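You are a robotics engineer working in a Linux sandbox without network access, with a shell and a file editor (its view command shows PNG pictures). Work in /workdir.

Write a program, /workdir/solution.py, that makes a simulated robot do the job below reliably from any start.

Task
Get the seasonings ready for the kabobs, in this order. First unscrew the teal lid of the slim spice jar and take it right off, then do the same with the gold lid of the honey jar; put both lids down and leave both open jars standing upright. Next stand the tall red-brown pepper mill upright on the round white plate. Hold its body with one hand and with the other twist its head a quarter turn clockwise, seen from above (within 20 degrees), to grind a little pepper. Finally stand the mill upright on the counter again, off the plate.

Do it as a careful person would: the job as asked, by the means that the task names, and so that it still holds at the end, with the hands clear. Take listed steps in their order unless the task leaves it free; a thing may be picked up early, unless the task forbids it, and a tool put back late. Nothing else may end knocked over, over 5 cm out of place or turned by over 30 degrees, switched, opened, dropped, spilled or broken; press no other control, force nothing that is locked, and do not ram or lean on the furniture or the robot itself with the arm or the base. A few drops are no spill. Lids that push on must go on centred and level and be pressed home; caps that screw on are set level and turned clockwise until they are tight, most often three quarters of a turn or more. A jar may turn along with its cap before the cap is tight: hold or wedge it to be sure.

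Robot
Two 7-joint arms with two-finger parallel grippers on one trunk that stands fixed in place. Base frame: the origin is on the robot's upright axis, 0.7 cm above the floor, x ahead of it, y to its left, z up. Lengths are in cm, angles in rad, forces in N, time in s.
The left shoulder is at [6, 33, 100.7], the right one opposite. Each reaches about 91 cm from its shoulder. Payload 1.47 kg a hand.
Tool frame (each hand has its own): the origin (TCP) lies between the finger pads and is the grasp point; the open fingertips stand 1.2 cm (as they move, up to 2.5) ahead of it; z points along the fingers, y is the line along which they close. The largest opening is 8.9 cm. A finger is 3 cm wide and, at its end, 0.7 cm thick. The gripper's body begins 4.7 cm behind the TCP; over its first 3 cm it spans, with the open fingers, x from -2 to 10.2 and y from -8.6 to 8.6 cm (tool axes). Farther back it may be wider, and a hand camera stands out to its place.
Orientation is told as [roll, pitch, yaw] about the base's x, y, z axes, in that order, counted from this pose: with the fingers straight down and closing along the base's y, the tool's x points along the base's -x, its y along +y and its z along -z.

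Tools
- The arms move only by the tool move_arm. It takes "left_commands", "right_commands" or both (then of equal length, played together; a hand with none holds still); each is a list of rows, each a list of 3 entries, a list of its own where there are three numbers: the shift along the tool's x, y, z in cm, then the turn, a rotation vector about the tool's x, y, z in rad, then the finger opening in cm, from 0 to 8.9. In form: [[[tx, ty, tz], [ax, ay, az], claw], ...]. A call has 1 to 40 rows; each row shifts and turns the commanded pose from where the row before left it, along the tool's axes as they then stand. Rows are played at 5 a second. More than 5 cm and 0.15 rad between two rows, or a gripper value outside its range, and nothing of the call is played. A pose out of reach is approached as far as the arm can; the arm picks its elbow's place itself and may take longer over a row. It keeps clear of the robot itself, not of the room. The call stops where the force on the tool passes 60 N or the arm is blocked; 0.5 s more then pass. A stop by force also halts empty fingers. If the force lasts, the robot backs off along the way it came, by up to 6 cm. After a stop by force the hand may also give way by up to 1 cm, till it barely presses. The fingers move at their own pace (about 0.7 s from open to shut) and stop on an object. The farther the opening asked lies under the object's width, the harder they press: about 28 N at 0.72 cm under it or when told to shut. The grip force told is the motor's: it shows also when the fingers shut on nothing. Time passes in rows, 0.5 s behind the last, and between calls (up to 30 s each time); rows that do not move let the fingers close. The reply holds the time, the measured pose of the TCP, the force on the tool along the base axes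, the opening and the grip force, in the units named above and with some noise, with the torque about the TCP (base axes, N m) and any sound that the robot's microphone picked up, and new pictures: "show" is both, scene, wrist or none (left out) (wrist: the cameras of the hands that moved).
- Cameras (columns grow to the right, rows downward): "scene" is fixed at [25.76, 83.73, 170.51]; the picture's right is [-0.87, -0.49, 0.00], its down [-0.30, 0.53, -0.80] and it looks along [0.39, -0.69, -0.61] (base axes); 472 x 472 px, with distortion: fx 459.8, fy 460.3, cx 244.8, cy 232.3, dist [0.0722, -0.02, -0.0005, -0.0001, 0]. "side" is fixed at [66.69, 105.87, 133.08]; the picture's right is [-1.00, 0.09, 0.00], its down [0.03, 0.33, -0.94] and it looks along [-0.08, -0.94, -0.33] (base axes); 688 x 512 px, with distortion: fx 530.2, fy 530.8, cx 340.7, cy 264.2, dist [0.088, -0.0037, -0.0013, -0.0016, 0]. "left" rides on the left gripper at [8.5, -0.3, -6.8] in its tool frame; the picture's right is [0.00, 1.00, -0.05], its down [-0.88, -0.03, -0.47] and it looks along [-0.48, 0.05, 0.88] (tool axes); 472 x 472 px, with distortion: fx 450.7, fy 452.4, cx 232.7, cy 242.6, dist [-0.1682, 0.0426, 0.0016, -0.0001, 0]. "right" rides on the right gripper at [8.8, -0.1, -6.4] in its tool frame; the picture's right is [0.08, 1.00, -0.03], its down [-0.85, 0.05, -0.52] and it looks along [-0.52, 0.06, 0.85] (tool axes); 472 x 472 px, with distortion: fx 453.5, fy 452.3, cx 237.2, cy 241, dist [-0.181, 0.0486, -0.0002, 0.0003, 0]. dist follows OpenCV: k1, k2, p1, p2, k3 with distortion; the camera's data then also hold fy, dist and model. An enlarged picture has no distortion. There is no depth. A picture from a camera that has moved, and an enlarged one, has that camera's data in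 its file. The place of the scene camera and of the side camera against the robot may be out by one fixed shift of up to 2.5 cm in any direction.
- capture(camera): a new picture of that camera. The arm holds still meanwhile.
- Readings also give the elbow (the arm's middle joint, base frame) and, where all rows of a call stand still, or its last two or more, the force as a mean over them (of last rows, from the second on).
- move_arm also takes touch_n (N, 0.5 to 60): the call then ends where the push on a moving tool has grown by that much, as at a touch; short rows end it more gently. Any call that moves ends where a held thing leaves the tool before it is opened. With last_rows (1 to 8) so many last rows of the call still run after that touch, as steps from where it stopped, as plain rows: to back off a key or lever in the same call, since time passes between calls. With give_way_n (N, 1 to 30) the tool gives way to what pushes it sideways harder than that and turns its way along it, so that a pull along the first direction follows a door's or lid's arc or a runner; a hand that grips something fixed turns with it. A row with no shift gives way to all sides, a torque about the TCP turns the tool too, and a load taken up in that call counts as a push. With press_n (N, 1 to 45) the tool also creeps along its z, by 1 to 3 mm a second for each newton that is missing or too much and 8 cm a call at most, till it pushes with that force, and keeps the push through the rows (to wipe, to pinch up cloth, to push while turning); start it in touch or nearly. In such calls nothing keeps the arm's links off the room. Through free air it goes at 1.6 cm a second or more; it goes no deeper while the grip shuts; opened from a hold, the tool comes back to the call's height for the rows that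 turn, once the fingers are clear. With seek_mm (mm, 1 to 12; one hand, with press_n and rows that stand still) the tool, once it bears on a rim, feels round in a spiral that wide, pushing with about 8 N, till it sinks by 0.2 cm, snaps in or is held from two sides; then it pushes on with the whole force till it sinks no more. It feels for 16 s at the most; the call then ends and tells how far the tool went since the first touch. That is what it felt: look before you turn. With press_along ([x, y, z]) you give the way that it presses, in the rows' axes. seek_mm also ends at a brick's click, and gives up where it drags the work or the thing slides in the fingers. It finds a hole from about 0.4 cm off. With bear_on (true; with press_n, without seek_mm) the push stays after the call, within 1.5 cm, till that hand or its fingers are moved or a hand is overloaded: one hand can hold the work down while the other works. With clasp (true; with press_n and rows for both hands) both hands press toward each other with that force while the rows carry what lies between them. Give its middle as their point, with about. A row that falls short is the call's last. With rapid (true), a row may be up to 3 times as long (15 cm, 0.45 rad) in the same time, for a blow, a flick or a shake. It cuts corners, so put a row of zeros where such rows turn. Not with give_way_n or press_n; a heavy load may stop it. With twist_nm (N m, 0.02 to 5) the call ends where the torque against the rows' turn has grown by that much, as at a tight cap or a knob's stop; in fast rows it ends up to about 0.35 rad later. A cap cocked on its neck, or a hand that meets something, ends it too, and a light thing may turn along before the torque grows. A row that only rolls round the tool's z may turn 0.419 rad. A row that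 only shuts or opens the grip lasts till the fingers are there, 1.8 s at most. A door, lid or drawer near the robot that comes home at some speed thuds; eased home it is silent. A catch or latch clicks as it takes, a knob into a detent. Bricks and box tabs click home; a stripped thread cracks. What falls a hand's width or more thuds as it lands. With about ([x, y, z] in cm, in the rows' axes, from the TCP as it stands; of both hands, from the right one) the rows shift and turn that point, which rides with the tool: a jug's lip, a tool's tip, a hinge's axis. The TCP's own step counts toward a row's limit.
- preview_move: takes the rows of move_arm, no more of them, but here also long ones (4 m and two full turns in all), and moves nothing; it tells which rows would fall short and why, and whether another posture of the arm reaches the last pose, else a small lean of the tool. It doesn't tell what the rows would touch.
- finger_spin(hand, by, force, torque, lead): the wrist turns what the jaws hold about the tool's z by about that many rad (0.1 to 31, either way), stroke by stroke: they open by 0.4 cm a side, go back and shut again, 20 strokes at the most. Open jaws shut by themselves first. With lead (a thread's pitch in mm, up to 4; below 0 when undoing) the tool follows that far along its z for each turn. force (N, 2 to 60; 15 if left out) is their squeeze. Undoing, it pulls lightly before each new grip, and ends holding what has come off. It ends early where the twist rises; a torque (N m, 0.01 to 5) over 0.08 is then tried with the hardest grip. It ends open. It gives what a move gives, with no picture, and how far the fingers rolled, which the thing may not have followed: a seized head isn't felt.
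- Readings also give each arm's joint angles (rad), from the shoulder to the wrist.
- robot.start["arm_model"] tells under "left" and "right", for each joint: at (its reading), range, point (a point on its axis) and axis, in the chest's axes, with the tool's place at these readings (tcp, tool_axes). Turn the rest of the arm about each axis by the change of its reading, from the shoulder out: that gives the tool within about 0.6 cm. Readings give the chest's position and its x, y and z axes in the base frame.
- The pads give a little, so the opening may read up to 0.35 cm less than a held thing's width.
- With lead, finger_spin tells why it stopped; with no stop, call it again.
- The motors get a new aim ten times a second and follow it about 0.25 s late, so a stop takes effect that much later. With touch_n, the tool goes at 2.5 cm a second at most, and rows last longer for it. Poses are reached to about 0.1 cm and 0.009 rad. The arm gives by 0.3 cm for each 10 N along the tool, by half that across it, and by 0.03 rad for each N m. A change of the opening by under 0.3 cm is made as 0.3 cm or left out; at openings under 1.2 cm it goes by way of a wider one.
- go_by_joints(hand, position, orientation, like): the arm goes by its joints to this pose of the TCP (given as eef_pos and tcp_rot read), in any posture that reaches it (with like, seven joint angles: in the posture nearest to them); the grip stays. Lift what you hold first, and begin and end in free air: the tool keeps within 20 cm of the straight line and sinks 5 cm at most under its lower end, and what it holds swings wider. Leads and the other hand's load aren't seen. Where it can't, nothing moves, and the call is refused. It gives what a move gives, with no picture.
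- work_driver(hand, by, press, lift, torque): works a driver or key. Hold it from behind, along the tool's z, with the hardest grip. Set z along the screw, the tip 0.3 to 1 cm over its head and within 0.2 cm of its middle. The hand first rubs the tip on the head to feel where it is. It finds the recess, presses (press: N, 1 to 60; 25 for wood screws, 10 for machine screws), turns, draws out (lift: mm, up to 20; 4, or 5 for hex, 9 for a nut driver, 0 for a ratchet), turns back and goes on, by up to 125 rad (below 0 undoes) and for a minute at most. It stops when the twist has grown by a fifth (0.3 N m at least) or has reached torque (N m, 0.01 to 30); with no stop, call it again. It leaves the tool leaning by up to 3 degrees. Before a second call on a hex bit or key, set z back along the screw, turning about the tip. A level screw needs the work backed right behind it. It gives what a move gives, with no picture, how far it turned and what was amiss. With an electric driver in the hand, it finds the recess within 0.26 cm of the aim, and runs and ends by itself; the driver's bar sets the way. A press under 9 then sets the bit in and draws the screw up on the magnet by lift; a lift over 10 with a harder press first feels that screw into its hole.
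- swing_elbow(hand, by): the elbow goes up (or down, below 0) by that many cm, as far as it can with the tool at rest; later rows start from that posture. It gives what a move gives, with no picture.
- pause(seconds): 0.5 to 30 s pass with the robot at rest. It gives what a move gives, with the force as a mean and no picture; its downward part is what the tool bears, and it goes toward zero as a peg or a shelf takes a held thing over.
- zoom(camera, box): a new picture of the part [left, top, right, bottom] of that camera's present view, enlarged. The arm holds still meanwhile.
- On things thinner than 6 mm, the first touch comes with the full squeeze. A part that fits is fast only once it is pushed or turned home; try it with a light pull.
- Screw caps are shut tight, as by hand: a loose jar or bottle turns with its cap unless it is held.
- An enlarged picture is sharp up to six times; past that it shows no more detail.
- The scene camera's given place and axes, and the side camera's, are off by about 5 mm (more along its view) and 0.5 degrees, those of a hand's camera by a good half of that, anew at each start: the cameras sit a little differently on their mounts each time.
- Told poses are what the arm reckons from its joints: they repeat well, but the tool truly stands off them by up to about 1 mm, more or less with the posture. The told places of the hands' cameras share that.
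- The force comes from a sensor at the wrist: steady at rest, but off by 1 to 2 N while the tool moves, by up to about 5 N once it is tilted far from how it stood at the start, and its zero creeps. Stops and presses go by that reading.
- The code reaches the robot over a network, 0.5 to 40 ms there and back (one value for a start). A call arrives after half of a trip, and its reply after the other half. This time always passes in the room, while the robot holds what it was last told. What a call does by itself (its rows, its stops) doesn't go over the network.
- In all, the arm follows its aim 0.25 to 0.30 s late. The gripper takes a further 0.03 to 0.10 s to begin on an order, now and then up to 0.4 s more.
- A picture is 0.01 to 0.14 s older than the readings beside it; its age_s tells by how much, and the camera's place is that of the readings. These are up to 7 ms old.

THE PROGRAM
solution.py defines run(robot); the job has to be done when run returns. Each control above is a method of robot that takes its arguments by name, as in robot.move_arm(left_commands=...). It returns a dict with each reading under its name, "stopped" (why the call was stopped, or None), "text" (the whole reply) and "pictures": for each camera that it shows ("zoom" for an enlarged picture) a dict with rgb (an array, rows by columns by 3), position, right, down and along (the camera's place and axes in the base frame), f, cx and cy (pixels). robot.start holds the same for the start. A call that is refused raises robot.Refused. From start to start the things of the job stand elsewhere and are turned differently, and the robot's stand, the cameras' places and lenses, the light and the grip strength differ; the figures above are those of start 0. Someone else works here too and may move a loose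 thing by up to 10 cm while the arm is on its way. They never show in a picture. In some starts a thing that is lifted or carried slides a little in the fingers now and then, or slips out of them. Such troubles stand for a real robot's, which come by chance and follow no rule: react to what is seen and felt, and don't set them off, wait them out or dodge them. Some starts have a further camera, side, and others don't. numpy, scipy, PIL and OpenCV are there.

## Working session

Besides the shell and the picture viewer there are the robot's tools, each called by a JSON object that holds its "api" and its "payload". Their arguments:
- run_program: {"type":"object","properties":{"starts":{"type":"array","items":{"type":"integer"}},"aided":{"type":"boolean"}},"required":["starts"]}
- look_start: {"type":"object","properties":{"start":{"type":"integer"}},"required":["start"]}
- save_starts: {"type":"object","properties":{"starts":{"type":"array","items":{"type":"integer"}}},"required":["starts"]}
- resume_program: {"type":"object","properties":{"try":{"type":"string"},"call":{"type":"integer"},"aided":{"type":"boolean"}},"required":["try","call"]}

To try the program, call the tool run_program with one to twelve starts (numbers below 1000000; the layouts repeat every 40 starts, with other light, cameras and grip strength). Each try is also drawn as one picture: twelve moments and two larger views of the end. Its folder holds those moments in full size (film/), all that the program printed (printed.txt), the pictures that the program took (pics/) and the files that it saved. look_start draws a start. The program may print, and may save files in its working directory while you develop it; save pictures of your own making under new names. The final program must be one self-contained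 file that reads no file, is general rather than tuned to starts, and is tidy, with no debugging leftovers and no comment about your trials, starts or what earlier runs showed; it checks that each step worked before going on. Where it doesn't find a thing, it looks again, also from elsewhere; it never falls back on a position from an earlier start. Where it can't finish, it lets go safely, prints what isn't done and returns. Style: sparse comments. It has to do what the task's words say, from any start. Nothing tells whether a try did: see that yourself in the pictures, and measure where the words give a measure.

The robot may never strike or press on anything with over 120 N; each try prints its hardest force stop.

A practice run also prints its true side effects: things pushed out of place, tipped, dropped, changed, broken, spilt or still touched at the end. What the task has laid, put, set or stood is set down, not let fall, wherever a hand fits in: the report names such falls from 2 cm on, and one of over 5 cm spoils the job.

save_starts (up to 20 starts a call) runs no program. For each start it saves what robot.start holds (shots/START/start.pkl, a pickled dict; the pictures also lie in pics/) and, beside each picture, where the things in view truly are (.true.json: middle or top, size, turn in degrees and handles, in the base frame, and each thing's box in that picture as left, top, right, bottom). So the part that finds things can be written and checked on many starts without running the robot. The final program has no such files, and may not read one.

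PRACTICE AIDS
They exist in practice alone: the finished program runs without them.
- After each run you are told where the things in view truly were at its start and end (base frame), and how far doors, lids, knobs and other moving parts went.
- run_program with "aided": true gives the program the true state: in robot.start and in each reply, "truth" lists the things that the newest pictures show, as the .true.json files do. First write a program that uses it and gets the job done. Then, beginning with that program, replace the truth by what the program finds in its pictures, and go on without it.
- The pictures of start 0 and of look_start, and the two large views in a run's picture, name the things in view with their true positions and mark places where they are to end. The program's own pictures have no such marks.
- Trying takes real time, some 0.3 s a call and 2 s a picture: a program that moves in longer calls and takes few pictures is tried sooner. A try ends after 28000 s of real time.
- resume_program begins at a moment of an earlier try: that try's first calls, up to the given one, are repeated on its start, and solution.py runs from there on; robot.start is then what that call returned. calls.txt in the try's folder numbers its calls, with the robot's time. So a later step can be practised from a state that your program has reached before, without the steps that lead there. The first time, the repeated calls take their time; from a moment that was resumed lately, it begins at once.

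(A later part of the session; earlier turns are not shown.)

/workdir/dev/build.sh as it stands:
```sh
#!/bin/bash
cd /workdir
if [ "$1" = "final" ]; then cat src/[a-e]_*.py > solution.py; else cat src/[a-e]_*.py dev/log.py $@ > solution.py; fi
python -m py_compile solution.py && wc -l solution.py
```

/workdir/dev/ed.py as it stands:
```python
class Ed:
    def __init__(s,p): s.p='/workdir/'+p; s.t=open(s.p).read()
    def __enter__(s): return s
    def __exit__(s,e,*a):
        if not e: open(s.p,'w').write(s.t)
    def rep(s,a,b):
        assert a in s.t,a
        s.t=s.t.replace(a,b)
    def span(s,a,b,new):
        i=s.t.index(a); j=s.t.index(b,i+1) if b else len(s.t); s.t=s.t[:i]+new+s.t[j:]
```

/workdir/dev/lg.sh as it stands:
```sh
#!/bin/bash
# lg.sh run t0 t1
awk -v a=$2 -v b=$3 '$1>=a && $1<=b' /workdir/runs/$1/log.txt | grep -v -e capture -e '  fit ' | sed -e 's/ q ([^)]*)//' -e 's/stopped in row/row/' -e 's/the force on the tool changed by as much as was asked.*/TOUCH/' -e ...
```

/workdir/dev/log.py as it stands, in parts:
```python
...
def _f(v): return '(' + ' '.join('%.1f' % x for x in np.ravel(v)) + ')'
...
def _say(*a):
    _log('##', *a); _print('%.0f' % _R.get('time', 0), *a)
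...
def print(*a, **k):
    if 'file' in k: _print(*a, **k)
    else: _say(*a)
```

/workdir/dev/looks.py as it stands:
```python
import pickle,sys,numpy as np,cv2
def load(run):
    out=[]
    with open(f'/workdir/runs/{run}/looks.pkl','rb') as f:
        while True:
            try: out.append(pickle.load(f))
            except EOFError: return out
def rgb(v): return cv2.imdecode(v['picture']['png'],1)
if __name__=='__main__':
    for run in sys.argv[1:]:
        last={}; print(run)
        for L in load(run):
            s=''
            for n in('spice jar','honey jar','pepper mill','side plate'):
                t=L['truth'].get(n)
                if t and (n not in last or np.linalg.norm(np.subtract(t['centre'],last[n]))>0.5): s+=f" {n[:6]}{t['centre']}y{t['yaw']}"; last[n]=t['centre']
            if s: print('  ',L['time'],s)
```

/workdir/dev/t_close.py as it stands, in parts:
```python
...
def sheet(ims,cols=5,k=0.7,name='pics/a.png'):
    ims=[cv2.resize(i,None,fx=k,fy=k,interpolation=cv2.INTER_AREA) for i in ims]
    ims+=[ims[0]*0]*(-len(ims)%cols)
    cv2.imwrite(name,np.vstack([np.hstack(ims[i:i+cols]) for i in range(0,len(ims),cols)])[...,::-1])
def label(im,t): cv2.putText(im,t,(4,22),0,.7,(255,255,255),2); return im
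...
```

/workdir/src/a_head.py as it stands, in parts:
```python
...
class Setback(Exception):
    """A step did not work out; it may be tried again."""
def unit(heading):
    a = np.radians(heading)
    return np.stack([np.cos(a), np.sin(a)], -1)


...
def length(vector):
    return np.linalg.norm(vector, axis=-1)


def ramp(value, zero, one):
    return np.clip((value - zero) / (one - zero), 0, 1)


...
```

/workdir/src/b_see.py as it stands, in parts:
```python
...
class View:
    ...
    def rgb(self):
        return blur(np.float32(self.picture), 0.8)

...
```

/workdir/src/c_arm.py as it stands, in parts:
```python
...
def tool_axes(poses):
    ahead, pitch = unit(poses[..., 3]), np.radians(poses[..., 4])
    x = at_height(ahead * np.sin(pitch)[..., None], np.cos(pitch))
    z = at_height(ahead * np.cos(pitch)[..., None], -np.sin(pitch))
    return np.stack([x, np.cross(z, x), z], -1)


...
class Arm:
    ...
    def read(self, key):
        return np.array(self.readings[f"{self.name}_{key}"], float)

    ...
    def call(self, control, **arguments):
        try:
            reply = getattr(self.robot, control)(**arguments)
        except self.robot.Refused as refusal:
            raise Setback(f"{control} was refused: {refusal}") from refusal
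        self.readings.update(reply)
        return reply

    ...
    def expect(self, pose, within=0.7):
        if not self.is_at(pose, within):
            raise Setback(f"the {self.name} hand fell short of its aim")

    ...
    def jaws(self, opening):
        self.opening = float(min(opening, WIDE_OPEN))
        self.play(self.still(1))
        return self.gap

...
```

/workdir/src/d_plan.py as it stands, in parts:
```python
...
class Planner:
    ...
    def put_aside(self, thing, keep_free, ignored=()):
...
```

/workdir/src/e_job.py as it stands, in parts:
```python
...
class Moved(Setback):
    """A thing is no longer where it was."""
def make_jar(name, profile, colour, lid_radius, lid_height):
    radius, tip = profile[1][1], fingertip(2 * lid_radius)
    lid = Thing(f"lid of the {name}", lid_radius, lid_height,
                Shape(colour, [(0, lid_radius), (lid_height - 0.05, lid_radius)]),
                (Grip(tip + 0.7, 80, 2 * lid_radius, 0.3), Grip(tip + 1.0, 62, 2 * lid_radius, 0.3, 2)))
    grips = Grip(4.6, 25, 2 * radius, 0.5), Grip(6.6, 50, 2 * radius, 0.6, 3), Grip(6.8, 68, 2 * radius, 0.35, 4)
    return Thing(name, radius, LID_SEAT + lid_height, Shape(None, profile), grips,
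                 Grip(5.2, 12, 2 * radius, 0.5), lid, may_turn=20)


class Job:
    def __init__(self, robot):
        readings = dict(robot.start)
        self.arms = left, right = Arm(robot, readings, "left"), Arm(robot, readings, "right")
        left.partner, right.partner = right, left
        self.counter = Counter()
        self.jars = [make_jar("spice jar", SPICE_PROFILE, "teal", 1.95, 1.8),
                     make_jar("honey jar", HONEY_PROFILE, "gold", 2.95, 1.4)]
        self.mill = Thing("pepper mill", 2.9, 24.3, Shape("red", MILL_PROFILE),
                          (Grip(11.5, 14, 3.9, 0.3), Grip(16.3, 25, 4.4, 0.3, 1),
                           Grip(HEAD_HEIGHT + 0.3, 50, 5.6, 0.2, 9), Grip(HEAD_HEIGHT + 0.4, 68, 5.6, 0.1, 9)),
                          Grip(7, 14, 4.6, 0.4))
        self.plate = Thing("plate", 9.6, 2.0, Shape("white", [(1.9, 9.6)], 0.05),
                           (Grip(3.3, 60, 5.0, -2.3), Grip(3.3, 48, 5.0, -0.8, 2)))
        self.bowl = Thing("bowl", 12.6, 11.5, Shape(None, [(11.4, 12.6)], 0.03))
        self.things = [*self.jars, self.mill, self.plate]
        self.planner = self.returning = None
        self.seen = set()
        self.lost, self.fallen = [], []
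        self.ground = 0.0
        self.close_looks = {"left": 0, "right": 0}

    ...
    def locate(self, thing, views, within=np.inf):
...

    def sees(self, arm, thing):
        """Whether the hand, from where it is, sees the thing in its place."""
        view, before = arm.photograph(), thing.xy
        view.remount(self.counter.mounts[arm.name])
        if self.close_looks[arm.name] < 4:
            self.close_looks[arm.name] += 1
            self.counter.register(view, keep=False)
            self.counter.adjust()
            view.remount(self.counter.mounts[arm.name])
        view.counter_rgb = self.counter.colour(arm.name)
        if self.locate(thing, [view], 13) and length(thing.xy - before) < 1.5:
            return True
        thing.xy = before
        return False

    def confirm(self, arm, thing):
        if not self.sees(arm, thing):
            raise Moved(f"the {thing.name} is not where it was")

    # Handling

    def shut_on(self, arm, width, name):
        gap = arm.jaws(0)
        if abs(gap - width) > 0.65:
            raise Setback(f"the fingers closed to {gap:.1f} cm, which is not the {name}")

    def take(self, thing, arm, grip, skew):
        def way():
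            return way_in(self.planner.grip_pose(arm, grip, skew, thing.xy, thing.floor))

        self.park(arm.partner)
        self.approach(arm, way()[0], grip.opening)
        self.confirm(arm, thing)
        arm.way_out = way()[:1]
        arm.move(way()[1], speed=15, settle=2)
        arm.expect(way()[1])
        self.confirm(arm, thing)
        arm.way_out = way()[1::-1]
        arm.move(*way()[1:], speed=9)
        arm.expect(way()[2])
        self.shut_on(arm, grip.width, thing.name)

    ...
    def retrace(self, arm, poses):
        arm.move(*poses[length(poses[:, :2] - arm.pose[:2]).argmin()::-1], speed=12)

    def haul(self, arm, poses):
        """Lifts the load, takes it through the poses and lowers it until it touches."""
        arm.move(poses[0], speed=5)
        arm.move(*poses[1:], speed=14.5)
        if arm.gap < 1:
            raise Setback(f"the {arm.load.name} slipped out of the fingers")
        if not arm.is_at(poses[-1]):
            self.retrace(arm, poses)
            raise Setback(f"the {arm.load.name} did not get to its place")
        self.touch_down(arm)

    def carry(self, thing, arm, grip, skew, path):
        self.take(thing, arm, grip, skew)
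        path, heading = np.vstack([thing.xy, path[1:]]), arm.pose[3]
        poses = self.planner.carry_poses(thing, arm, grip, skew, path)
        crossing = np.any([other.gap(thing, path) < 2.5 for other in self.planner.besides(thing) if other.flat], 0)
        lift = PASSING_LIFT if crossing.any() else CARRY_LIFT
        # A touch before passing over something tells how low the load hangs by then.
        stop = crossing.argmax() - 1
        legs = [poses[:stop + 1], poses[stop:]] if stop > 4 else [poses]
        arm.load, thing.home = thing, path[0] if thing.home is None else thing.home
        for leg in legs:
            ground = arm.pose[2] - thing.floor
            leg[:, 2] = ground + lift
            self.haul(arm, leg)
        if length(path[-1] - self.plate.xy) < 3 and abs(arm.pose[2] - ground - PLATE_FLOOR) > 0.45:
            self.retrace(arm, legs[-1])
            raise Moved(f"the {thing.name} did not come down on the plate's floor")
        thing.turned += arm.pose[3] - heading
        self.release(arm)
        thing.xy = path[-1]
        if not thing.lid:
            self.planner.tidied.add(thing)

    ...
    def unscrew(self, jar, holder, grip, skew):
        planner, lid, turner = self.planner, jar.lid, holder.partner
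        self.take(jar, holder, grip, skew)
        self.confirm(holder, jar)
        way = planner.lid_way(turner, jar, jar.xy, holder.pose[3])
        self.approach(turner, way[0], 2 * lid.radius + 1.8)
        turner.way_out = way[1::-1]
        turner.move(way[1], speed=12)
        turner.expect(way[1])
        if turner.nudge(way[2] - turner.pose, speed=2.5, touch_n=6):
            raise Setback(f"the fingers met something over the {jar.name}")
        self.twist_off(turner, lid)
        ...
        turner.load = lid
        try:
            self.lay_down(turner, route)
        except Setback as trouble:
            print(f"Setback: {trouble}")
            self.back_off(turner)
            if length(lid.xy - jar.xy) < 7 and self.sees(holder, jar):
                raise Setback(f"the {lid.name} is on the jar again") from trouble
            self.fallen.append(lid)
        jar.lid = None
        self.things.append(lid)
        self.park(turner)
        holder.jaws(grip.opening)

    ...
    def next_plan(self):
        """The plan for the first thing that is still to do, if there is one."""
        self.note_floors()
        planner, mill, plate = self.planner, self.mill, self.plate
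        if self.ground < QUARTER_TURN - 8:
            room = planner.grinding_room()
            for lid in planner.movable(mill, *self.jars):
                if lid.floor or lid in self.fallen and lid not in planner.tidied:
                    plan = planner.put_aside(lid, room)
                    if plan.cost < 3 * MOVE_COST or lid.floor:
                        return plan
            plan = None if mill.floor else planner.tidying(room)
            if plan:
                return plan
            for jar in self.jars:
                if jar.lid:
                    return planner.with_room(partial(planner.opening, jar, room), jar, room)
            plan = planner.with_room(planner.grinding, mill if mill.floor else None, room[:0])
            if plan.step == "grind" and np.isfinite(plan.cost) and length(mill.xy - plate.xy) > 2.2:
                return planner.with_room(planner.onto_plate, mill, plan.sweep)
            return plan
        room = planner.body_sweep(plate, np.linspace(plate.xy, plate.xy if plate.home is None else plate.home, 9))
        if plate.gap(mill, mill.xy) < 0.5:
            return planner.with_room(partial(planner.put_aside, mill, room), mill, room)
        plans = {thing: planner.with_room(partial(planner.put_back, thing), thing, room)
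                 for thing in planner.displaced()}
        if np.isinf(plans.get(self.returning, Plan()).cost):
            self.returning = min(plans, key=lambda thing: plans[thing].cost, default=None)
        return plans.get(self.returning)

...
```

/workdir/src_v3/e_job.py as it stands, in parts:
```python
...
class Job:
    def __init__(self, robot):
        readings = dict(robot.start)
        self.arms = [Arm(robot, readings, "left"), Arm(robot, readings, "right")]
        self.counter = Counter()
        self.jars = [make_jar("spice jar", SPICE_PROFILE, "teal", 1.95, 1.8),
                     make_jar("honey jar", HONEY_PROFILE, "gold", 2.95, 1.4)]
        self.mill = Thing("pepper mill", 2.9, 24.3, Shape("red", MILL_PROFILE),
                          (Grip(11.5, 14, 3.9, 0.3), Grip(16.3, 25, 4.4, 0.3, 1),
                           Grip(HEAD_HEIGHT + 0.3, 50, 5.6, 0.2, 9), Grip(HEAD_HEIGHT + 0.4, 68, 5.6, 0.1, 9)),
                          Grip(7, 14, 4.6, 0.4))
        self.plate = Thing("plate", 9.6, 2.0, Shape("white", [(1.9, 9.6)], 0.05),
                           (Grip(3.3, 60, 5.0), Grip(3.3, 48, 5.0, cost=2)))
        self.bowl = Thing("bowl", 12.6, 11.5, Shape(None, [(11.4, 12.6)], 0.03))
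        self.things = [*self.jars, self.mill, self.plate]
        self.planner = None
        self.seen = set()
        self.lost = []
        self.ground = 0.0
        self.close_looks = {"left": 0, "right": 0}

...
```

```bash
cd /workdir && export OMP_NUM_THREADS=1 OPENBLAS_NUM_THREADS=1 && PYTHONPATH=dev python - <<'EOF'
from ed import Ed
with Ed('src/e_job.py') as e:
    e.rep('self.retrace(arm, legs[-1])','self.retrace(arm, poses)')
    e.rep('may_turn=20','may_turn=12')
EOF
timeout 570 python dev/t_plan.py "range(100)" > /tmp/plans.txt 2>&1; grep -c . /tmp/plans.txt; grep "FAIL\|FAR\|Error\|n1[4-9]\|n2" /tmp/plans.txt | cut -c1-330; grep -o "c[0-9]*)\|U[SH][lr][0-9]*\|G[lr][0-9]*" /tmp/plans.txt | sed 's/)//;s/[SH]\?[lr]//' | awk '{k=substr($0,1,1);v=int(substr($0,2)/10)*10;n[k" "v]++}END{for(i in n)print i,n[i]}' | sort -k1,1 -k2n | tr '\n' ';'
```

```text
100
23 18s n15 M>70,-37r(c44) S>63,-13l USl1 s>homel H>homel UHr2 P>63,27 LID>59,-23r(c59) LID>59,-9r(c60) h>64,-53r(c57) M>63,27r Gr1 M>62,57l P>home h>homer
G 0 98;G 10 2;U 0 181;U 10 8;U 20 3;U 30 8;c 40 24;c 50 14;c 60 4;c 70 2;c 90 1;
```

```bash
cd /workdir && cat > dev/t_drop.py <<'EOF'

_lay = Job.lay_down
_cases = iter([0, 1, 0, 0.5])
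def _drop_lay(self, arm, route):
    f = next(_cases, None)
    if f is None: return _lay(self, arm, route)
    pose = arm.pose
    rows = arm.rows([route[0], route[0] + f * (route[1] - route[0])], tool_axes(pose), 14, 38)
    for r in rows[-2:]: r[2] = arm.gap + 1
    arm.call('move_arm', **{arm.name + '_commands': rows})
    arm.jaws(0)
    raise Setback('TEST drop at %s' % f)
Job.lay_down = _drop_lay
_take = Job.take
_faked = set()
def _fake_take(self, thing, *a):
    key = thing.name, bool(thing.lid)
    if key not in _faked and 'lid' not in thing.name:
        _faked.add(key); _say('TEST shift', key)
        thing.xy = thing.xy + np.random.default_rng(len(_faked) + int(thing.xy[0] * 10)).uniform(2, 9) * unit(120 * len(_faked) + thing.xy[0] * 100)
    return _take(self, thing, *a)
Job.take = _fake_take
_undone = Job.undone
def _und(self):
    _say(*[(t.name, _f(t.xy)) for t in self.things if 'lid' in t.name]); return _undone(self)
Job.undone = _und
EOF
dev/build.sh dev/keep.py dev/t_drop.py
```

```text
1620 solution.py
```

{"api": "run_program", "payload": {"starts": [113,114,116,119], "aided": true}}

```text
start 113: the program ran to its end; ended at 656 s after 375 calls; force stops 0; side effects: none; picture: runs/021_start113/film.png
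truly, at the start (base frame, cm): spice jar middle [58.2, 24.9, 95.7], turned -160.0 degrees; honey jar middle [65.4, -2.1, 95.5], turned 175.0 degrees; pepper mill middle [61.0, -19.1, 100.6], turned 160.0 degrees; side plate middle [56.5, 45.1, 91.7], turned 66.0 degrees; head of the pepper mill middle [61.0, -19.1, 111.9], turned to -0.0 degrees (shut 0.0, open 360.0); long counter top [84.8, -2.4, 90.8], turned 3.0 degrees; lid middle [58.2, 24.9, 100.2], turned -160.0 degrees; lid middle [65.4, -2.1, 100.0], turned 175.0 degrees
truly, at the end (base frame, cm): spice jar middle [58.3, 24.9, 95.7], turned -160.0 degrees; honey jar middle [65.6, -2.0, 95.5], turned 176.0 degrees; pepper mill middle [66.7, 59.2, 100.6], turned -133.0 degrees; side plate middle [56.9, 44.5, 91.7], turned 64.0 degrees; head of the pepper mill middle [66.7, 59.2, 111.9], turned to 90.0 degrees (shut 0.0, open 360.0); long counter top [84.8, -2.4, 90.8], turned 3.0 degrees
truly, parts that move: head of the pepper mill turns from 0 (shut) to 360 (open) degrees: -0 at the start, -0 to 90 on the way, 90 at the end; kitchen scale tare button slides from 0 (shut) to 2 (open) mm: -0 at the start, -0 to -0 on the way, -0 at the end; baking drawer slides from 0 (shut) to 360 (open) mm: 0 at the start, 0 to 0 on the way, 0 at the end; cutlery drawer slides from 0 (shut) to 360 (open) mm: 0 at the start, 0 to 0 on the way, 0 at the end; foil drawer slides from 0 (shut) to 360 (open) mm: 0 at the start, 0 to 0 on the way, 0 at the end
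67 TEST shift ('spice jar', True)
71 Setback: the spice jar is not where it was
166 Setback: TEST drop at 0
204 TEST shift ('honey jar', True)
208 Setback: the honey jar is not where it was
343 Setback: TEST drop at 1
408 TEST shift ('pepper mill', False)
413 Setback: the pepper mill is not where it was
540 TEST shift ('honey jar', False)
547 Setback: the honey jar is not where it was
604 TEST shift ('spice jar', False)
611 Setback: the spice jar is not where it was
656 ('lid of the honey jar', '(69.2 9.2)')
656 Not done: the lid of the spice jar was not seen standing on the counter

start 114: the program ran to its end; ended at 595 s after 352 calls; force stops 0; side effects: honey jar/cap on the floor; picture: runs/021_start114/film.png
truly, at the start (base frame, cm): spice jar middle [64.9, 11.5, 95.9], turned 73.0 degrees; honey jar middle [71.5, -3.6, 95.7], turned 35.0 degrees; pepper mill middle [56.2, -2.6, 100.7], turned 41.0 degrees; side plate middle [60.5, 55.2, 91.8], turned -76.0 degrees; head of the pepper mill middle [56.2, -2.6, 112.0], turned to -0.0 degrees (shut 0.0, open 360.0); long counter top [86.4, 3.8, 90.9], turned 5.0 degrees; lid middle [64.9, 11.5, 100.3], turned 73.0 degrees; lid middle [71.5, -3.6, 100.1], turned 35.0 degrees
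truly, at the end (base frame, cm): spice jar middle [63.5, 11.1, 95.9], turned 111.0 degrees; honey jar middle [64.7, -24.6, 95.7], turned 40.0 degrees; pepper mill middle [56.2, -2.6, 100.7], turned 41.0 degrees; side plate middle [60.5, 55.2, 91.8], turned -76.0 degrees; head of the pepper mill middle [56.2, -2.6, 112.0], turned to -0.0 degrees (shut 0.0, open 360.0); long counter top [86.4, 3.8, 90.9], turned 5.0 degrees
truly, parts that move: head of the pepper mill turns from 0 (shut) to 360 (open) degrees: -0 at the start, -0 to -0 on the way, -0 at the end; kitchen scale tare button slides from 0 (shut) to 2 (open) mm: -0 at the start, -0 to -0 on the way, -0 at the end; baking drawer slides from 0 (shut) to 360 (open) mm: 0 at the start, 0 to 0 on the way, 0 at the end; pantry drawer slides from 0 (shut) to 360 (open) mm: 0 at the start, 0 to 0 on the way, 0 at the end
62 TEST shift ('spice jar', True)
71 Setback: the spice jar is not where it was
143 Setback: TEST drop at 0
148 Setback: the lid of the spice jar is on the jar again
192 Setback: TEST drop at 1
228 TEST shift ('honey jar', True)
236 Setback: the honey jar is not where it was
330 Setback: TEST drop at 0
335 Setback: the lid of the honey jar is on the jar again
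381 Setback: the lid of the honey jar has not come off
417 Setback: the honey jar was not found
442 Setback: the honey jar was not found
467 Setback: the honey jar was not found
492 Setback: the honey jar was not found
516 Setback: the honey jar was not found
542 Setback: the honey jar was not found
567 Setback: the honey jar was not found
592 Setback: the honey jar was not found
595 Cannot go on: no way was found to go on
595 ('lid of the spice jar', '(88.5 22.9)')
595 Not done: the honey jar is not open; the pepper is not ground; the honey jar is not back in its place

start 116: the program ran to its end; ended at 644 s after 362 calls; force stops 0; side effects: spice jar/cap on the floor; picture: runs/021_start116/film.png
truly, at the start (base frame, cm): spice jar middle [64.2, 28.2, 96.8], turned -146.0 degrees; honey jar middle [68.7, 14.5, 96.6], turned -149.0 degrees; pepper mill middle [61.6, -31.5, 101.7], turned 23.0 degrees; side plate middle [59.8, 43.9, 92.8], turned 28.0 degrees; head of the pepper mill middle [61.6, -31.5, 112.9], turned to -0.0 degrees (shut 0.0, open 360.0); long counter top [85.2, 6.0, 91.8], turned 5.0 degrees
truly, at the end (base frame, cm): spice jar middle [64.3, 28.1, 96.8], turned -136.0 degrees; honey jar middle [68.9, 14.4, 96.6], turned -146.0 degrees; pepper mill middle [63.2, 60.7, 101.7], turned 94.0 degrees; side plate middle [59.8, 43.9, 92.8], turned 28.0 degrees; head of the pepper mill middle [63.2, 60.7, 112.9], turned to 88.5 degrees (shut 0.0, open 360.0); long counter top [85.2, 6.0, 91.8], turned 5.0 degrees
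truly, parts that move: head of the pepper mill turns from 0 (shut) to 360 (open) degrees: -0 at the start, -0.1 to 88.5 on the way, 88.5 at the end; kitchen scale tare button slides from 0 (shut) to 2 (open) mm: -0 at the start, -0 to -0 on the way, -0 at the end; cutlery drawer slides from 0 (shut) to 360 (open) mm: 31.7 at the start, 31.7 to 31.7 on the way, 31.7 at the end; baking drawer slides from 0 (shut) to 360 (open) mm: 0 at the start, 0 to 0 on the way, 0 at the end; pantry drawer slides from 0 (shut) to 360 (open) mm: 0 at the start, 0 to 0 on the way, 0 at the end; foil drawer slides from 0 (shut) to 360 (open) mm: 0 at the start, 0 to 0 on the way, 0 at the end
58 TEST shift ('spice jar', True)
63 Setback: the spice jar is not where it was
156 Setback: TEST drop at 0
157 While backing off: stopped in row 3 (left hand): the held thing left the tool; the commanded pose is now the measured one
202 TEST shift ('honey jar', True)
205 Setback: the honey jar is not where it was
304 Setback: TEST drop at 1
358 TEST shift ('pepper mill', False)
363 Setback: the pepper mill is not where it was
536 TEST shift ('spice jar', False)
543 Setback: the spice jar is not where it was
586 TEST shift ('honey jar', False)
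591 Setback: the honey jar is not where it was
644 ('lid of the honey jar', '(70.3 -27.1)')
644 Not done: the lid of the spice jar was not seen standing on the counter

start 119: the program ran to its end; ended at 599 s after 336 calls; force stops 0; side effects: spice jar/cap on the floor; picture: runs/021_start119/film.png
truly, at the start (base frame, cm): spice jar middle [75.5, 2.5, 96.5], turned 122.0 degrees; honey jar middle [66.7, -7.6, 96.3], turned -45.0 degrees; pepper mill middle [73.9, -35.5, 101.4], turned 52.0 degrees; side plate middle [62.7, 40.6, 92.5], turned 63.0 degrees; head of the pepper mill middle [73.9, -35.5, 112.7], turned to -0.0 degrees (shut 0.0, open 360.0); long counter top [88.4, -3.0, 91.5], turned 3.0 degrees
truly, at the end (base frame, cm): spice jar middle [75.5, 2.6, 96.5], turned 122.0 degrees; honey jar middle [64.2, -8.8, 96.3], turned -46.0 degrees; pepper mill middle [63.7, 7.5, 101.4], turned 82.0 degrees; side plate middle [62.7, 40.8, 92.5], turned 62.0 degrees; head of the pepper mill middle [63.7, 7.5, 112.7], turned to 83.6 degrees (shut 0.0, open 360.0); long counter top [88.4, -3.0, 91.5], turned 3.0 degrees
truly, parts that move: head of the pepper mill turns from 0 (shut) to 360 (open) degrees: -0 at the start, -0.1 to 83.6 on the way, 83.6 at the end; kitchen scale tare button slides from 0 (shut) to 2 (open) mm: -0 at the start, -0 to -0 on the way, -0 at the end; baking drawer slides from 0 (shut) to 360 (open) mm: 0 at the start, 0 to 0 on the way, 0 at the end; cutlery drawer slides from 0 (shut) to 360 (open) mm: 0 at the start, 0 to 0 on the way, 0 at the end; pantry drawer slides from 0 (shut) to 360 (open) mm: 0 at the start, 0 to 0 on the way, 0 at the end; foil drawer slides from 0 (shut) to 360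 (open) mm: 0 at the start, 0 to 0 on the way, 0 at the end
64 TEST shift ('spice jar', True)
70 Setback: the spice jar is not where it was
162 Setback: TEST drop at 0
163 While backing off: stopped in row 3 (left hand): the held thing left the tool; the commanded pose is now the measured one
206 TEST shift ('spice jar', False)
210 Setback: the spice jar is not where it was
252 TEST shift ('honey jar', True)
257 Setback: the honey jar is not where it was
351 Setback: TEST drop at 1
414 TEST shift ('pepper mill', False)
418 Setback: the pepper mill is not where it was
599 ('lid of the honey jar', '(65.5 -24.6)')
599 Not done: the lid of the spice jar was not seen standing on the counter
```

```bash
cd /workdir && export OMP_NUM_THREADS=1 OPENBLAS_NUM_THREADS=1 && cat > dev/grinds.py <<'EOF'
import sys,glob,re,numpy as np
sys.path.insert(0,'dev')
from looks import load
for d in sorted(sum([glob.glob('runs/'+a) for a in sys.argv[1:]],[])):
    L=[l for l in open(d+'/log.txt')]
    ks=[i for i,l in enumerate(L) if 'plan grind' in l]
    if not ks: continue
    R=[]
    for l in L[ks[-1]:]:
        g=re.search(r'^\s*([\d.]+) #\d+ (\w) .*\(([-\d. ]+)\) gap ([\d.]+) F \(([-\d. ]+)\) T \(([-\d. ]+)\)',l)
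        if g: R.append((float(g[1]),g[2],np.array(g[3].split(),float),float(g[4]),np.array(g[5].split(),float),np.array(g[6].split(),float)))
    k=next(i for i in range(1,len(R)) if R[i][1]==R[i-1][1] and R[i][3]<6 and R[i-1][2][3]-R[i][2][3]>60)
    Ls=load(d[5:]); t=R[k][0]
    def tr(Q): 
        T=Q['truth']; return T['pepper mill']['yaw'],T['head of the pepper mill']
    b=tr([Q for Q in Ls if Q['time']<t][-1]); a=tr([Q for Q in Ls if Q['time']>t][0])
    key=[x for x in a[1] if 'deg' in x or 'turn' in x or 'open' in x or 'joint' in x]
    print(d[5:],'hand %.1f'%(R[k-1][2][3]-R[k][2][3]),'p%.0f'%R[k][2][4],'gap',R[k-1][3],R[k][3],'dF',(R[k-1][4]-R[k-2][4]).round(0),(R[k][4]-R[k-2][4]).round(0),'Tz %.2f'%(R[k][5]-R[k-2][5])[2],'body',round((a[0]-b[0]+180)%360-180,1),{x:a[1][x] for x in key})
EOF
python dev/grinds.py '021_*' '020_*' '017_*' | cut -c1-200
```

```text
017_start100 hand 90.3 p74 gap 5.6 5.6 dF [-1.  2.  2.] [-2. -2.  4.] Tz 0.13 body 1.0 {'shut_open': [0.0, 360.0]}
017_start88 hand 90.2 p75 gap 5.65 5.65 dF [-0.  0. -0.] [-1. -3.  2.] Tz 0.13 body 9.0 {'shut_open': [0.0, 360.0]}
017_start90 hand 90.1 p90 gap 5.6 5.6 dF [ 2. -0.  3.] [ 2. -4.  2.] Tz 0.09 body 0.0 {'shut_open': [0.0, 360.0]}
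017_start93 hand 89.6 p90 gap 5.63 5.63 dF [ 0.  0. -1.] [-0. -2. -0.] Tz 0.08 body -1.0 {'shut_open': [0.0, 360.0]}
017_start94 hand 89.7 p75 gap 5.63 5.63 dF [ 2. -1.  3.] [ 1. -3.  3.] Tz 0.09 body 0.0 {'shut_open': [0.0, 360.0]}
017_start95 hand 89.8 p75 gap 5.6 5.6 dF [ 1. -2.  2.] [ 1. -3.  3.] Tz 0.08 body -1.0 {'shut_open': [0.0, 360.0]}
017_start96 hand 90.1 p90 gap 5.63 5.63 dF [ 2. -1.  2.] [ 1. -3.  4.] Tz 0.10 body 1.0 {'shut_open': [0.0, 360.0]}
017_start97 hand 90.0 p75 gap 5.62 5.62 dF [0. 0. 0.] [ 0. -2.  1.] Tz 0.09 body 0.0 {'shut_open': [0.0, 360.0]}
017_start99 hand 90.2 p75 gap 5.64 5.64 dF [-1.  2.  2.] [-2. -2.  3.] Tz 0.11 body 1.0 {'shut_open': [0.0, 360.0]}
020_start100 hand 90.2 p75 gap 5.64 5.64 dF [-1.  1.  2.] [-2. -3.  2.] Tz 0.11 body 1.0 {'shut_open': [0.0, 360.0]}
020_start101 hand 90.1 p75 gap 5.64 5.64 dF [ 0. -0.  0.] [ 1. -2.  2.] Tz 0.09 body -1.0 {'shut_open': [0.0, 360.0]}
020_start104 hand 89.8 p90 gap 5.65 5.65 dF [ 1. -1. -0.] [ 1. -4.  1.] Tz 0.08 body -2.0 {'shut_open': [0.0, 360.0]}
020_start106 hand 89.9 p75 gap 5.64 5.64 dF [ 1. -0. -0.] [-0. -2.  1.] Tz 0.08 body -1.0 {'shut_open': [0.0, 360.0]}
020_start107 hand 90.1 p75 gap 5.63 5.63 dF [-0.  0.  0.] [-2. -2.  1.] Tz 0.10 body 0.0 {'shut_open': [0.0, 360.0]}
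020_start109 hand 90.1 p90 gap 5.56 5.56 dF [-0.  0. -0.] [-1. -3.  1.] Tz 0.10 body 1.0 {'shut_open': [0.0, 360.0]}
020_start110 hand 90.1 p75 gap 5.64 5.64 dF [-1.  0.  2.] [-1. -2.  3.] Tz 0.08 body -2.0 {'shut_open': [0.0, 360.0]}
020_start111 hand 90.4 p75 gap 5.62 5.62 dF [0. 0. 3.] [-0. -3.  2.] Tz 0.14 body -1.0 {'shut_open': [0.0, 360.0]}
020_start112 hand 90.0 p62 gap 5.6 5.6 dF [-0.  1.  1.] [-2. -3.  0.] Tz 0.15 body 0.0 {'shut_open': [0.0, 360.0]}
020_start88 hand 90.0 p74 gap 5.65 5.65 dF [ 0. -0.  0.] [-1. -2.  1.] Tz 0.13 body 0.0 {'shut_open': [0.0, 360.0]}
021_start113 hand 90.0 p90 gap 5.64 5.64 dF [-0.  0.  0.] [ 0. -3.  0.] Tz 0.10 body 0.0 {'shut_open': [0.0, 360.0]}
021_start116 hand 90.0 p90 gap 5.61 5.61 dF [ 0. -0. -0.] [ 0. -3.  2.] Tz 0.09 body -6.0 {'shut_open': [0.0, 360.0]}
021_start119 hand 90.0 p75 gap 5.59 5.59 dF [ 0. -0. -0.] [ 0. -3.  2.] Tz 0.05 body -7.0 {'shut_open': [0.0, 360.0]}
```

```bash
cd /workdir && for s in 119 116; do t=$(grep "plan grind" runs/021_start$s/log.txt | tail -1 | awk '{print int($1)}'); dev/lg.sh 021_start$s $((t+3)) $((t+27)) 140 | grep -v "^ *[0-9.]* *fit"; echo; done; python - <<'EOF'
import sys; sys.path.insert(0,'dev')
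from looks import load
for s in (119,116):
    last=None
    for L in load('021_start%d'%s):
        t=L['truth']['pepper mill']; k=(t['centre'],t['yaw'],t['tilt'],L['truth']['head of the pepper mill']['yaw'])
        if k!=last: print(s,L['time'],k); last=k
EOF
```

```text
 481.7 #281 r 19  (43.23 -54.54 127.73 -29.66 51.90) gap 8.89 F (-0.4 0.3 -0.5) T (-0.06 -0.08 0.01)  
 485.9 #282 r go_b 0  (43.21 -54.48 127.43 -29.95 52.01) gap 8.89 F (-0.3 0.4 -0.4) T (-0.06 -0.07 0.00)  
 491.6 #283 r 24  (52.59 16.31 110.46 46.79 13.91) gap 8.21 F (-0.5 0.3 -0.1) T (0.02 -0.03 -0.07)  
 491.6    locate pepper mill True (62.83 27.27) ERR (0.13 0.07) z 91.48
 493.7 #285 r 7  (57.91 22.08 100.80 46.66 13.80) gap 8.21 F (-0.4 0.3 -0.1) T (0.02 -0.02 -0.07)  
 493.7    locate pepper mill True (62.89 27.37) ERR (0.19 0.17) z 91.48
 495.5 #287 r 5  (62.64 27.02 99.14 46.71 14.20) gap 8.21 F (-0.2 0.0 -0.1) T (0.03 -0.02 -0.01)  
 497.2 #288 r 1  (62.63 27.02 99.15 46.66 14.08) gap 4.67 F (-0.3 0.1 -0.3) T (0.04 -0.05 -0.05)  
 500.2 #289 l 12  (62.89 27.36 121.74 -5.48 59.98) gap 7.60 F (0.5 -0.5 0.2) T (0.07 0.07 0.03)  
 502.5 #290 l 9  (62.87 27.39 113.88 39.51 75.22) gap 7.60 F (0.6 -0.2 0.4) T (0.02 0.11 0.01)  

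 446.1 #250 l 15  (48.36 9.18 128.63 -28.57 46.80) gap 8.88 F (0.1 -0.1 0.1) T (0.03 0.02 -0.02)  
 446.1    locate spice jar True (58.93 3.87) ERR (-0.07 -0.03) z 91.90
 448.6 #252 l 9  (46.83 32.06 128.63 -1.16 46.97) gap 8.88 F (-0.1 -0.1 0.1) T (0.02 0.00 -0.02)  
 448.6    locate pepper mill True (58.42 32.19) ERR (-0.08 -0.01) z 91.90
 450.8 #254 l 7  (43.21 54.55 127.99 29.87 52.12) gap 8.88 F (-0.2 -0.5 -0.1) T (0.07 -0.04 0.00)  
 455.5 #255 r 18  (49.21 20.57 110.73 50.94 13.91) gap 8.17 F (-0.7 0.2 -0.1) T (-0.03 -0.05 -0.13)  
 455.5    locate pepper mill True (58.57 32.34) ERR (0.07 0.14) z 91.90
 457.6 #257 r 7  (54.02 26.77 101.27 51.28 13.91) gap 8.17 F (-0.8 0.2 0.1) T (-0.04 -0.05 -0.14)  
 457.6    locate pepper mill True (58.72 32.53) ERR (0.22 0.33) z 91.90
 459.3 #259 r 5  (58.44 32.26 99.54 51.16 13.91) gap 8.17 F (-0.5 0.2 0.1) T (-0.05 -0.03 -0.11)  
 461.1 #260 r 1  (58.49 32.25 99.57 51.30 14.08) gap 4.64 F (-0.2 0.4 0.3) T (-0.08 -0.04 -0.08)  
 463.7 #261 l 10  (58.82 32.45 122.42 -0.48 74.82) gap 7.60 F (0.0 -0.3 0.1) T (0.06 0.01 -0.02)  
 466.1 #262 l 9  (58.73 32.65 114.20 44.55 89.89) gap 7.60 F (-0.3 -0.2 0.3) T (0.06 -0.03 -0.01)  
 467.8 #263 l 1  (58.73 32.61 114.23 44.55 89.89) gap 5.61 F (0.2 -0.5 0.1) T (0.07 -0.02 -0.02)  
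Traceback (most recent call last):
  File "<stdin>", line 6, in <module>
KeyError: 'yaw'
```

```bash
cd /workdir && dev/lg.sh 021_start119 503 522 140; python - <<'EOF'
import sys; sys.path.insert(0,'dev')
from looks import load
for s in (119,116):
    last=None
    for L in load('021_start%d'%s):
        t=L['truth']['pepper mill']; k=(t['centre'],t['yaw'],t['tilt'])
        if k!=last: print(s,L['time'],k); last=k
print(L['truth']['head of the pepper mill'])
EOF
```

```text
 504.2 #291 l 1  (62.87 27.37 113.88 39.11 75.22) gap 5.59 F (0.7 -0.6 0.1) T (0.06 0.09 0.08)  
 507.9 #292 l 16  (62.81 27.24 113.95 -50.86 74.99) gap 5.59 F (0.6 -2.9 2.0) T (-0.22 0.30 0.06)  
 509.2 #293 l 1  (62.89 27.42 113.84 -50.84 74.99) gap 7.60 F (0.5 -0.5 0.0) T (0.07 0.07 0.00)  
 511.6 #294 l 9  (62.83 27.18 122.02 -5.42 59.92) gap 7.60 F (0.7 -0.3 0.2) T (0.06 0.10 0.02)  
 514.3 #295 l 10  (43.34 54.58 127.52 29.85 52.13) gap 8.89 F (0.8 0.0 -0.1) T (0.02 0.09 0.04)  
 515.4 #296 r 1  (62.62 27.02 99.16 46.69 14.14) gap 8.21 F (-0.3 0.4 -0.2) T (0.02 -0.03 -0.06)  
 518.6 #297 r 11  (52.66 16.44 126.14 46.64 13.97) gap 8.21 F (0.1 0.3 -0.5) T (0.04 -0.04 -0.02)  
 520.6 #298 r 7  (50.54 14.06 127.60 46.59 37.97) gap 8.89 F (-0.2 0.2 -0.3) T (0.02 -0.03 -0.02)  
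 520.6    locate pepper mill True (62.78 26.92) ERR (0.08 0.02) z 91.48
 520.6 ## plan carry c15 pepper mill right h11.5 p14 0 (62.8 26.9) (63.5 7.3) cpu 0
119 42.2 ([73.9, -35.5, 101.4], 52.0, 0)
119 477.0 ([62.7, 27.2, 102.0], 101.0, 0)
119 520.6 ([62.7, 26.9, 102.0], 94.0, 0)
119 559.4 ([63.7, 7.5, 101.4], 82.0, 0)
116 40.5 ([61.6, -31.5, 101.7], 23.0, 0)
116 414.1 ([58.5, 32.2, 102.3], 74.0, 0)
116 483.9 ([58.4, 32.2, 102.3], 68.0, 0)
116 513.6 ([63.2, 60.7, 101.7], 94.0, 0)
{'name': 'head of the pepper mill', 'centre': [63.2, 60.7, 112.9], 'moves': 'turns', 'axis': [0.0, 0.0, -1.0], 'pivot': [63.2, 60.7, 111.8], 'now': 88.5, 'shut_open': [0.0, 360.0]}
```

```bash
cd /workdir && cat > dev/errs.py <<'EOF'
import sys,glob,re,numpy as np,collections
D=collections.defaultdict(list)
for d in sorted(sum([glob.glob('runs/'+a) for a in sys.argv[1:]],[])):
    opened=set(); step=''
    for l in open(d+'/log.txt'):
        g=re.search(r'#\d+ (\w) .*\(([-\d. ]+)\) gap',l)
        if g: pose=np.array(g[2].split(),float)
        g=re.search(r'## plan (\w+) c\w+ (.*) (left|right) h([\d.]+) p(\d+)',l)
        if g: step=g[1]+g[5]
        g=re.search(r'locate lid of the (.*) (True|False)',l)
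        if g: opened.add(g[1])
        g=re.search(r'locate (.*) True \((\S+) (\S+)\) ERR \((\S+) (\S+)\) z (\S+)',l)
        if g and step:
            e=np.array([float(g[4]),float(g[5])]); a=np.radians(pose[3]); u=np.array([np.cos(a),np.sin(a)]); h=pose[2]-float(g[6])
            k='over' if h>32 and abs(pose[4]-68)>2 else '%s h%02d'%(step,round(h/4+.1)*4)
            D[g[1]+' open'*(g[1] in opened),k].append([e@u,e@[-u[1],u[0]]])
for k in sorted(D):
    E=np.array(D[k])
    if len(E)>5: print('%-16s %-14s n%3d along %+.2f sd %.2f max %.2f | lat %+.2f sd %.2f max %.2f'%(*k,len(E),E[:,0].mean(),E[:,0].std(),abs(E[:,0]).max(),E[:,1].mean(),E[:,1].std(),abs(E[:,1]).max()))
EOF
python dev/errs.py '016_*' '017_*' '020_*' '021_*'
```

```text
honey jar        carry25 h08    n 18 along +0.15 sd 0.06 max 0.31 | lat -0.02 sd 0.10 max 0.27
honey jar        carry25 h16    n 20 along +0.10 sd 0.09 max 0.31 | lat -0.01 sd 0.07 max 0.21
honey jar        over           n 64 along -0.00 sd 0.12 max 0.67 | lat -0.03 sd 0.07 max 0.24
honey jar        unscrew12 h04  n 34 along +0.05 sd 0.14 max 0.72 | lat +0.01 sd 0.08 max 0.19
honey jar        unscrew12 h08  n 34 along +0.20 sd 0.11 max 0.54 | lat -0.01 sd 0.07 max 0.15
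honey jar        unscrew12 h16  n 34 along +0.07 sd 0.12 max 0.48 | lat -0.00 sd 0.07 max 0.16
honey jar open   carry25 h08    n 20 along +0.00 sd 0.08 max 0.21 | lat +0.01 sd 0.13 max 0.38
honey jar open   carry25 h16    n 22 along -0.05 sd 0.09 max 0.21 | lat +0.05 sd 0.10 max 0.22
honey jar open   over           n 86 along -0.01 sd 0.17 max 1.19 | lat +0.06 sd 0.11 max 0.33
pepper mill      carry14 h12    n 14 along +0.01 sd 0.08 max 0.17 | lat -0.03 sd 0.11 max 0.32
pepper mill      carry14 h16    n 30 along +0.12 sd 0.10 max 0.27 | lat -0.01 sd 0.08 max 0.22
pepper mill      carry14 h24    n 44 along +0.02 sd 0.11 max 0.26 | lat -0.01 sd 0.08 max 0.22
pepper mill      carry25 h20    n 22 along -0.09 sd 0.08 max 0.36 | lat +0.03 sd 0.08 max 0.15
pepper mill      carry25 h28    n 25 along -0.05 sd 0.08 max 0.18 | lat +0.03 sd 0.07 max 0.17
pepper mill      grind14 h08    n 31 along +0.35 sd 0.06 max 0.51 | lat +0.03 sd 0.10 max 0.29
pepper mill      grind14 h20    n 31 along +0.11 sd 0.10 max 0.31 | lat +0.02 sd 0.10 max 0.30
pepper mill      over           n206 along -0.02 sd 0.09 max 0.28 | lat +0.02 sd 0.08 max 0.21
plate            over           n168 along +0.01 sd 0.09 max 0.22 | lat -0.01 sd 0.08 max 0.20
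plate            slide44 h04    n 18 along -0.02 sd 0.20 max 0.44 | lat -0.04 sd 0.09 max 0.21
plate            slide44 h12    n 18 along -0.01 sd 0.08 max 0.20 | lat -0.03 sd 0.06 max 0.12
plate            slide60 h04    n 34 along +0.01 sd 0.24 max 0.38 | lat -0.03 sd 0.09 max 0.36
plate            slide60 h12    n 39 along -0.02 sd 0.11 max 0.27 | lat -0.01 sd 0.08 max 0.16
spice jar        carry25 h08    n 19 along +0.04 sd 0.09 max 0.19 | lat -0.04 sd 0.09 max 0.26
spice jar        carry25 h16    n 22 along -0.01 sd 0.11 max 0.26 | lat -0.02 sd 0.08 max 0.25
spice jar        carry68 h12    n  9 along -0.00 sd 0.07 max 0.12 | lat -0.04 sd 0.10 max 0.23
spice jar        carry68 h20    n  9 along -0.03 sd 0.06 max 0.14 | lat -0.03 sd 0.10 max 0.23
spice jar        over           n 72 along -0.00 sd 0.09 max 0.25 | lat -0.02 sd 0.09 max 0.25
spice jar        unscrew12 h04  n 34 along +0.03 sd 0.06 max 0.12 | lat -0.00 sd 0.10 max 0.42
spice jar        unscrew12 h08  n 34 along +0.12 sd 0.09 max 0.41 | lat -0.00 sd 0.10 max 0.41
spice jar        unscrew12 h16  n 35 along +0.01 sd 0.08 max 0.21 | lat -0.00 sd 0.09 max 0.33
spice jar open   carry25 h08    n 20 along -0.00 sd 0.07 max 0.11 | lat -0.00 sd 0.10 max 0.24
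spice jar open   carry25 h16    n 22 along +0.03 sd 0.07 max 0.13 | lat +0.02 sd 0.10 max 0.21
spice jar open   carry68 h12    n  9 along -0.08 sd 0.07 max 0.24 | lat -0.02 sd 0.08 max 0.21
spice jar open   carry68 h20    n  9 along -0.03 sd 0.06 max 0.16 | lat -0.01 sd 0.11 max 0.27
spice jar open   over           n128 along +0.04 sd 0.09 max 0.20 | lat -0.00 sd 0.07 max 0.24
```

```bash
cd /workdir && export OMP_NUM_THREADS=1 OPENBLAS_NUM_THREADS=1 && cat > dev/v_raw.py <<'EOF'
import sys; A=sys.argv[1:]
exec(open('dev/t_close.py').read())
ims=[]
for a in A:
    run,tm=a.split(':'); L=min(load(run)[1:],key=lambda L:abs(L['time']-float(tm))); ims.append(label(rgb(L['views'][0]).copy(),'%s %.0f'%(run[9:],L['time'])))
sheet(ims,min(4,len(ims)),0.6)
EOF
python dev/v_raw.py 021_start113:171 021_start114:148 021_start114:335 021_start114:385 021_start116:158 021_start119:164 021_start113:352 021_start114:205
```

```text
(no output)
```

View /workdir/pics/a.png

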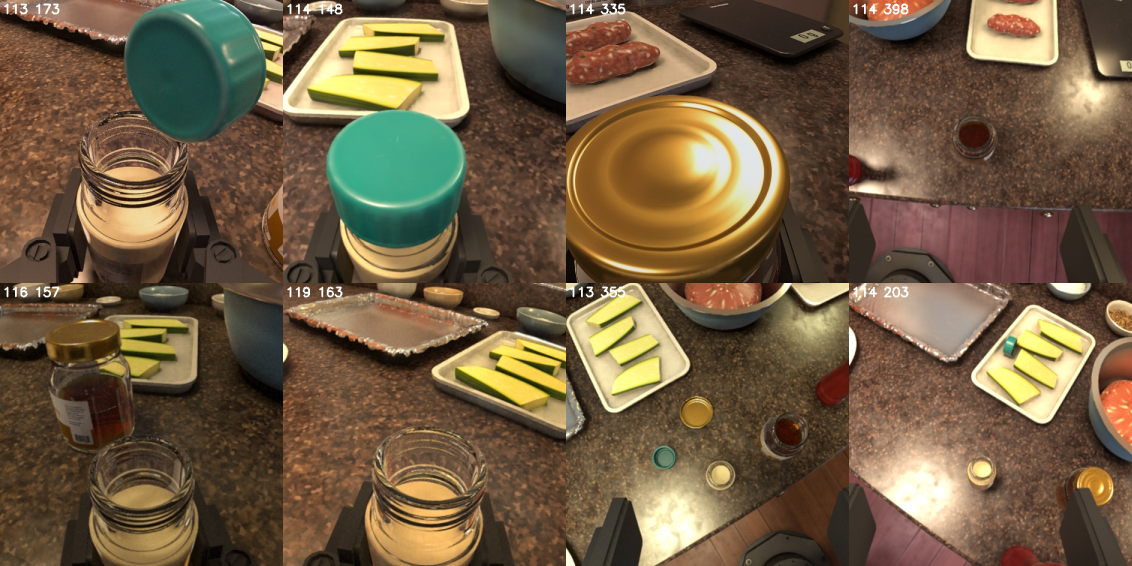

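```bash
cd /workdir && awk '$1>=352 && $1<=381' runs/021_start114/log.txt | grep -v capture | sed 's/ T (.*q ([^)]*)//' | cut -c1-170 | tail -22; echo; awk '$1>=273 && $1<=330' runs/021_start114/log.txt | grep -v capture | sed 's/ T (.*q ([^)]*)//' | cut -c1-130 | (head -9; tail -8)
```

```text
 354.6 #196 r move 13  (43.31 -54.57 126.76 -30.01 52.13) gap 8.88 F (1.4 -0.6 0.7)  
 360.6 #197 l move 27  (50.75 -20.86 107.14 -13.84 12.08) gap 8.88 F (0.3 -0.3 0.4)  
 360.6       fit gold share 0.67 (65.46 -24.74 99.48) dz -0.06 size 0.996
 360.6    locate honey jar True (65.46 -24.74) ERR (0.46 -0.14) z 90.94
 362.7 #199 l move 7  (58.41 -22.94 97.61 -14.35 12.19) gap 8.88 F (-0.1 -0.4 0.1)  
 362.7       fit gold share 0.63 (65.53 -24.70 99.43) dz -0.11 size 1.000
 362.7    locate honey jar True (65.53 -24.70) ERR (0.53 -0.10) z 90.94
 364.4 #201 l move 5  (65.02 -24.66 96.16 -14.06 11.79) gap 8.88 F (-0.1 -0.4 0.0)  
 366.2 #202 l move 1  (64.97 -24.58 96.16 -14.06 11.73) gap 6.91 F (0.5 -0.8 0.3)  
 366.2       fit gold share 0.66 (65.70 -24.85 99.43) dz -0.11 size 0.996
 366.2    locate honey jar True (65.70 -24.85) ERR (0.70 -0.15) z 90.94
 369.6 #204 r move 14  (65.61 -24.83 109.78 7.68 74.76) gap 7.68 F (0.5 -0.4 0.2)  
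 372.0 #205 r move 9  (65.70 -24.78 104.27 -52.00 90.17) gap 7.68 F (0.5 0.2 0.1)  
 373.8 #206 r move 6 {'touch_n': 6} (65.72 -24.94 101.66 -51.89 90.17) gap 7.68 F (0.3 0.2 -0.3)  
 375.6 #207 r move 1  (65.66 -25.01 101.83 -52.12 89.71) gap 5.88 F (-0.1 -3.0 1.7)  
 378.3 #208 r move 11  (65.91 -24.47 101.98 23.01 89.31) gap 5.16 F (13.7 7.2 1.9)  
 379.3 #209 r move 2  (65.87 -24.44 102.58 24.45 89.03) gap 5.16 F (11.8 5.5 0.8)  
 380.7 #210 r move 4 {'touch_n': 6} (65.63 -25.00 104.12 23.87 90.00) gap 5.16 F (0.3 -0.4 -0.3)  
 380.7 ## Setback: the lid of the honey jar has not come off

 273.9 #151 r move 13  (43.17 -54.47 127.19 -30.11 52.01) gap 8.88 F (0.9 -0.3 0.2)  
 279.5 #152 l move 25  (51.83 -17.04 107.31 -29.19 12.13) gap 8.88 F (0.3 -0.4 -0.1)  
 279.5       fit gold share 0.65 (65.12 -24.49 99.45) dz -0.09 size 0.990
 279.5    locate honey jar True (65.12 -24.49) ERR (0.02 -0.09) z 90.94
 282.1 #154 l move 7  (58.74 -20.85 97.57 -29.08 11.79) gap 8.88 F (0.4 -0.4 -0.2)  
 282.1       fit gold share 0.62 (65.26 -24.58 99.34) dz -0.20 size 0.994
 282.1    locate honey jar True (65.26 -24.58) ERR (0.16 -0.18) z 90.94
 284.3 #156 l move 5  (64.82 -24.38 96.08 -29.09 11.79) gap 8.88 F (0.2 -0.5 0.0)  
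 286.1 #157 l move 1  (64.85 -24.36 96.09 -28.97 12.19) gap 6.89 F (0.4 -0.4 -0.2)  
```

```bash
cd /workdir && export OMP_NUM_THREADS=1 OPENBLAS_NUM_THREADS=1 && PYTHONPATH=dev python - <<'EOF'
from ed import Ed
with Ed('src/e_job.py') as e:
    e.rep('self.lost, self.fallen = [], []','self.lost = []')
    e.rep('            self.fallen.append(lid)\n','')
    e.span('                if lid.floor or lid in self.fallen','            plan = None if mill.floor','''                if lid.floor:
                    return planner.put_aside(lid, room)
''')
    e.rep('def sees(self, arm, thing):','def sees(self, arm, thing, trust=0.6):')
    e.span('        if self.locate(thing, [view], 13) and','    # Handling','''        found, shift = self.locate(thing, [view], 13), thing.xy - before
        in_place = found and length(shift) < 1.5
        thing.xy = before + in_place * shift * max(trust, ramp(length(shift), 0.5, 0.9))
        return in_place

    def confirm(self, arm, thing, trust=0.6):
        if not self.sees(arm, thing, trust):
            raise Moved(f"the {thing.name} is not where it was")

''')
    e.rep('''        arm.expect(way()[1])
        self.confirm(arm, thing)''','''        arm.expect(way()[1])
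        self.confirm(arm, thing, trust=0.1)''')
    e.rep('self.confirm(holder, jar)','self.confirm(holder, jar, trust=0.8)')
EOF
dev/build.sh dev/keep.py
```

```text
1591 solution.py
```

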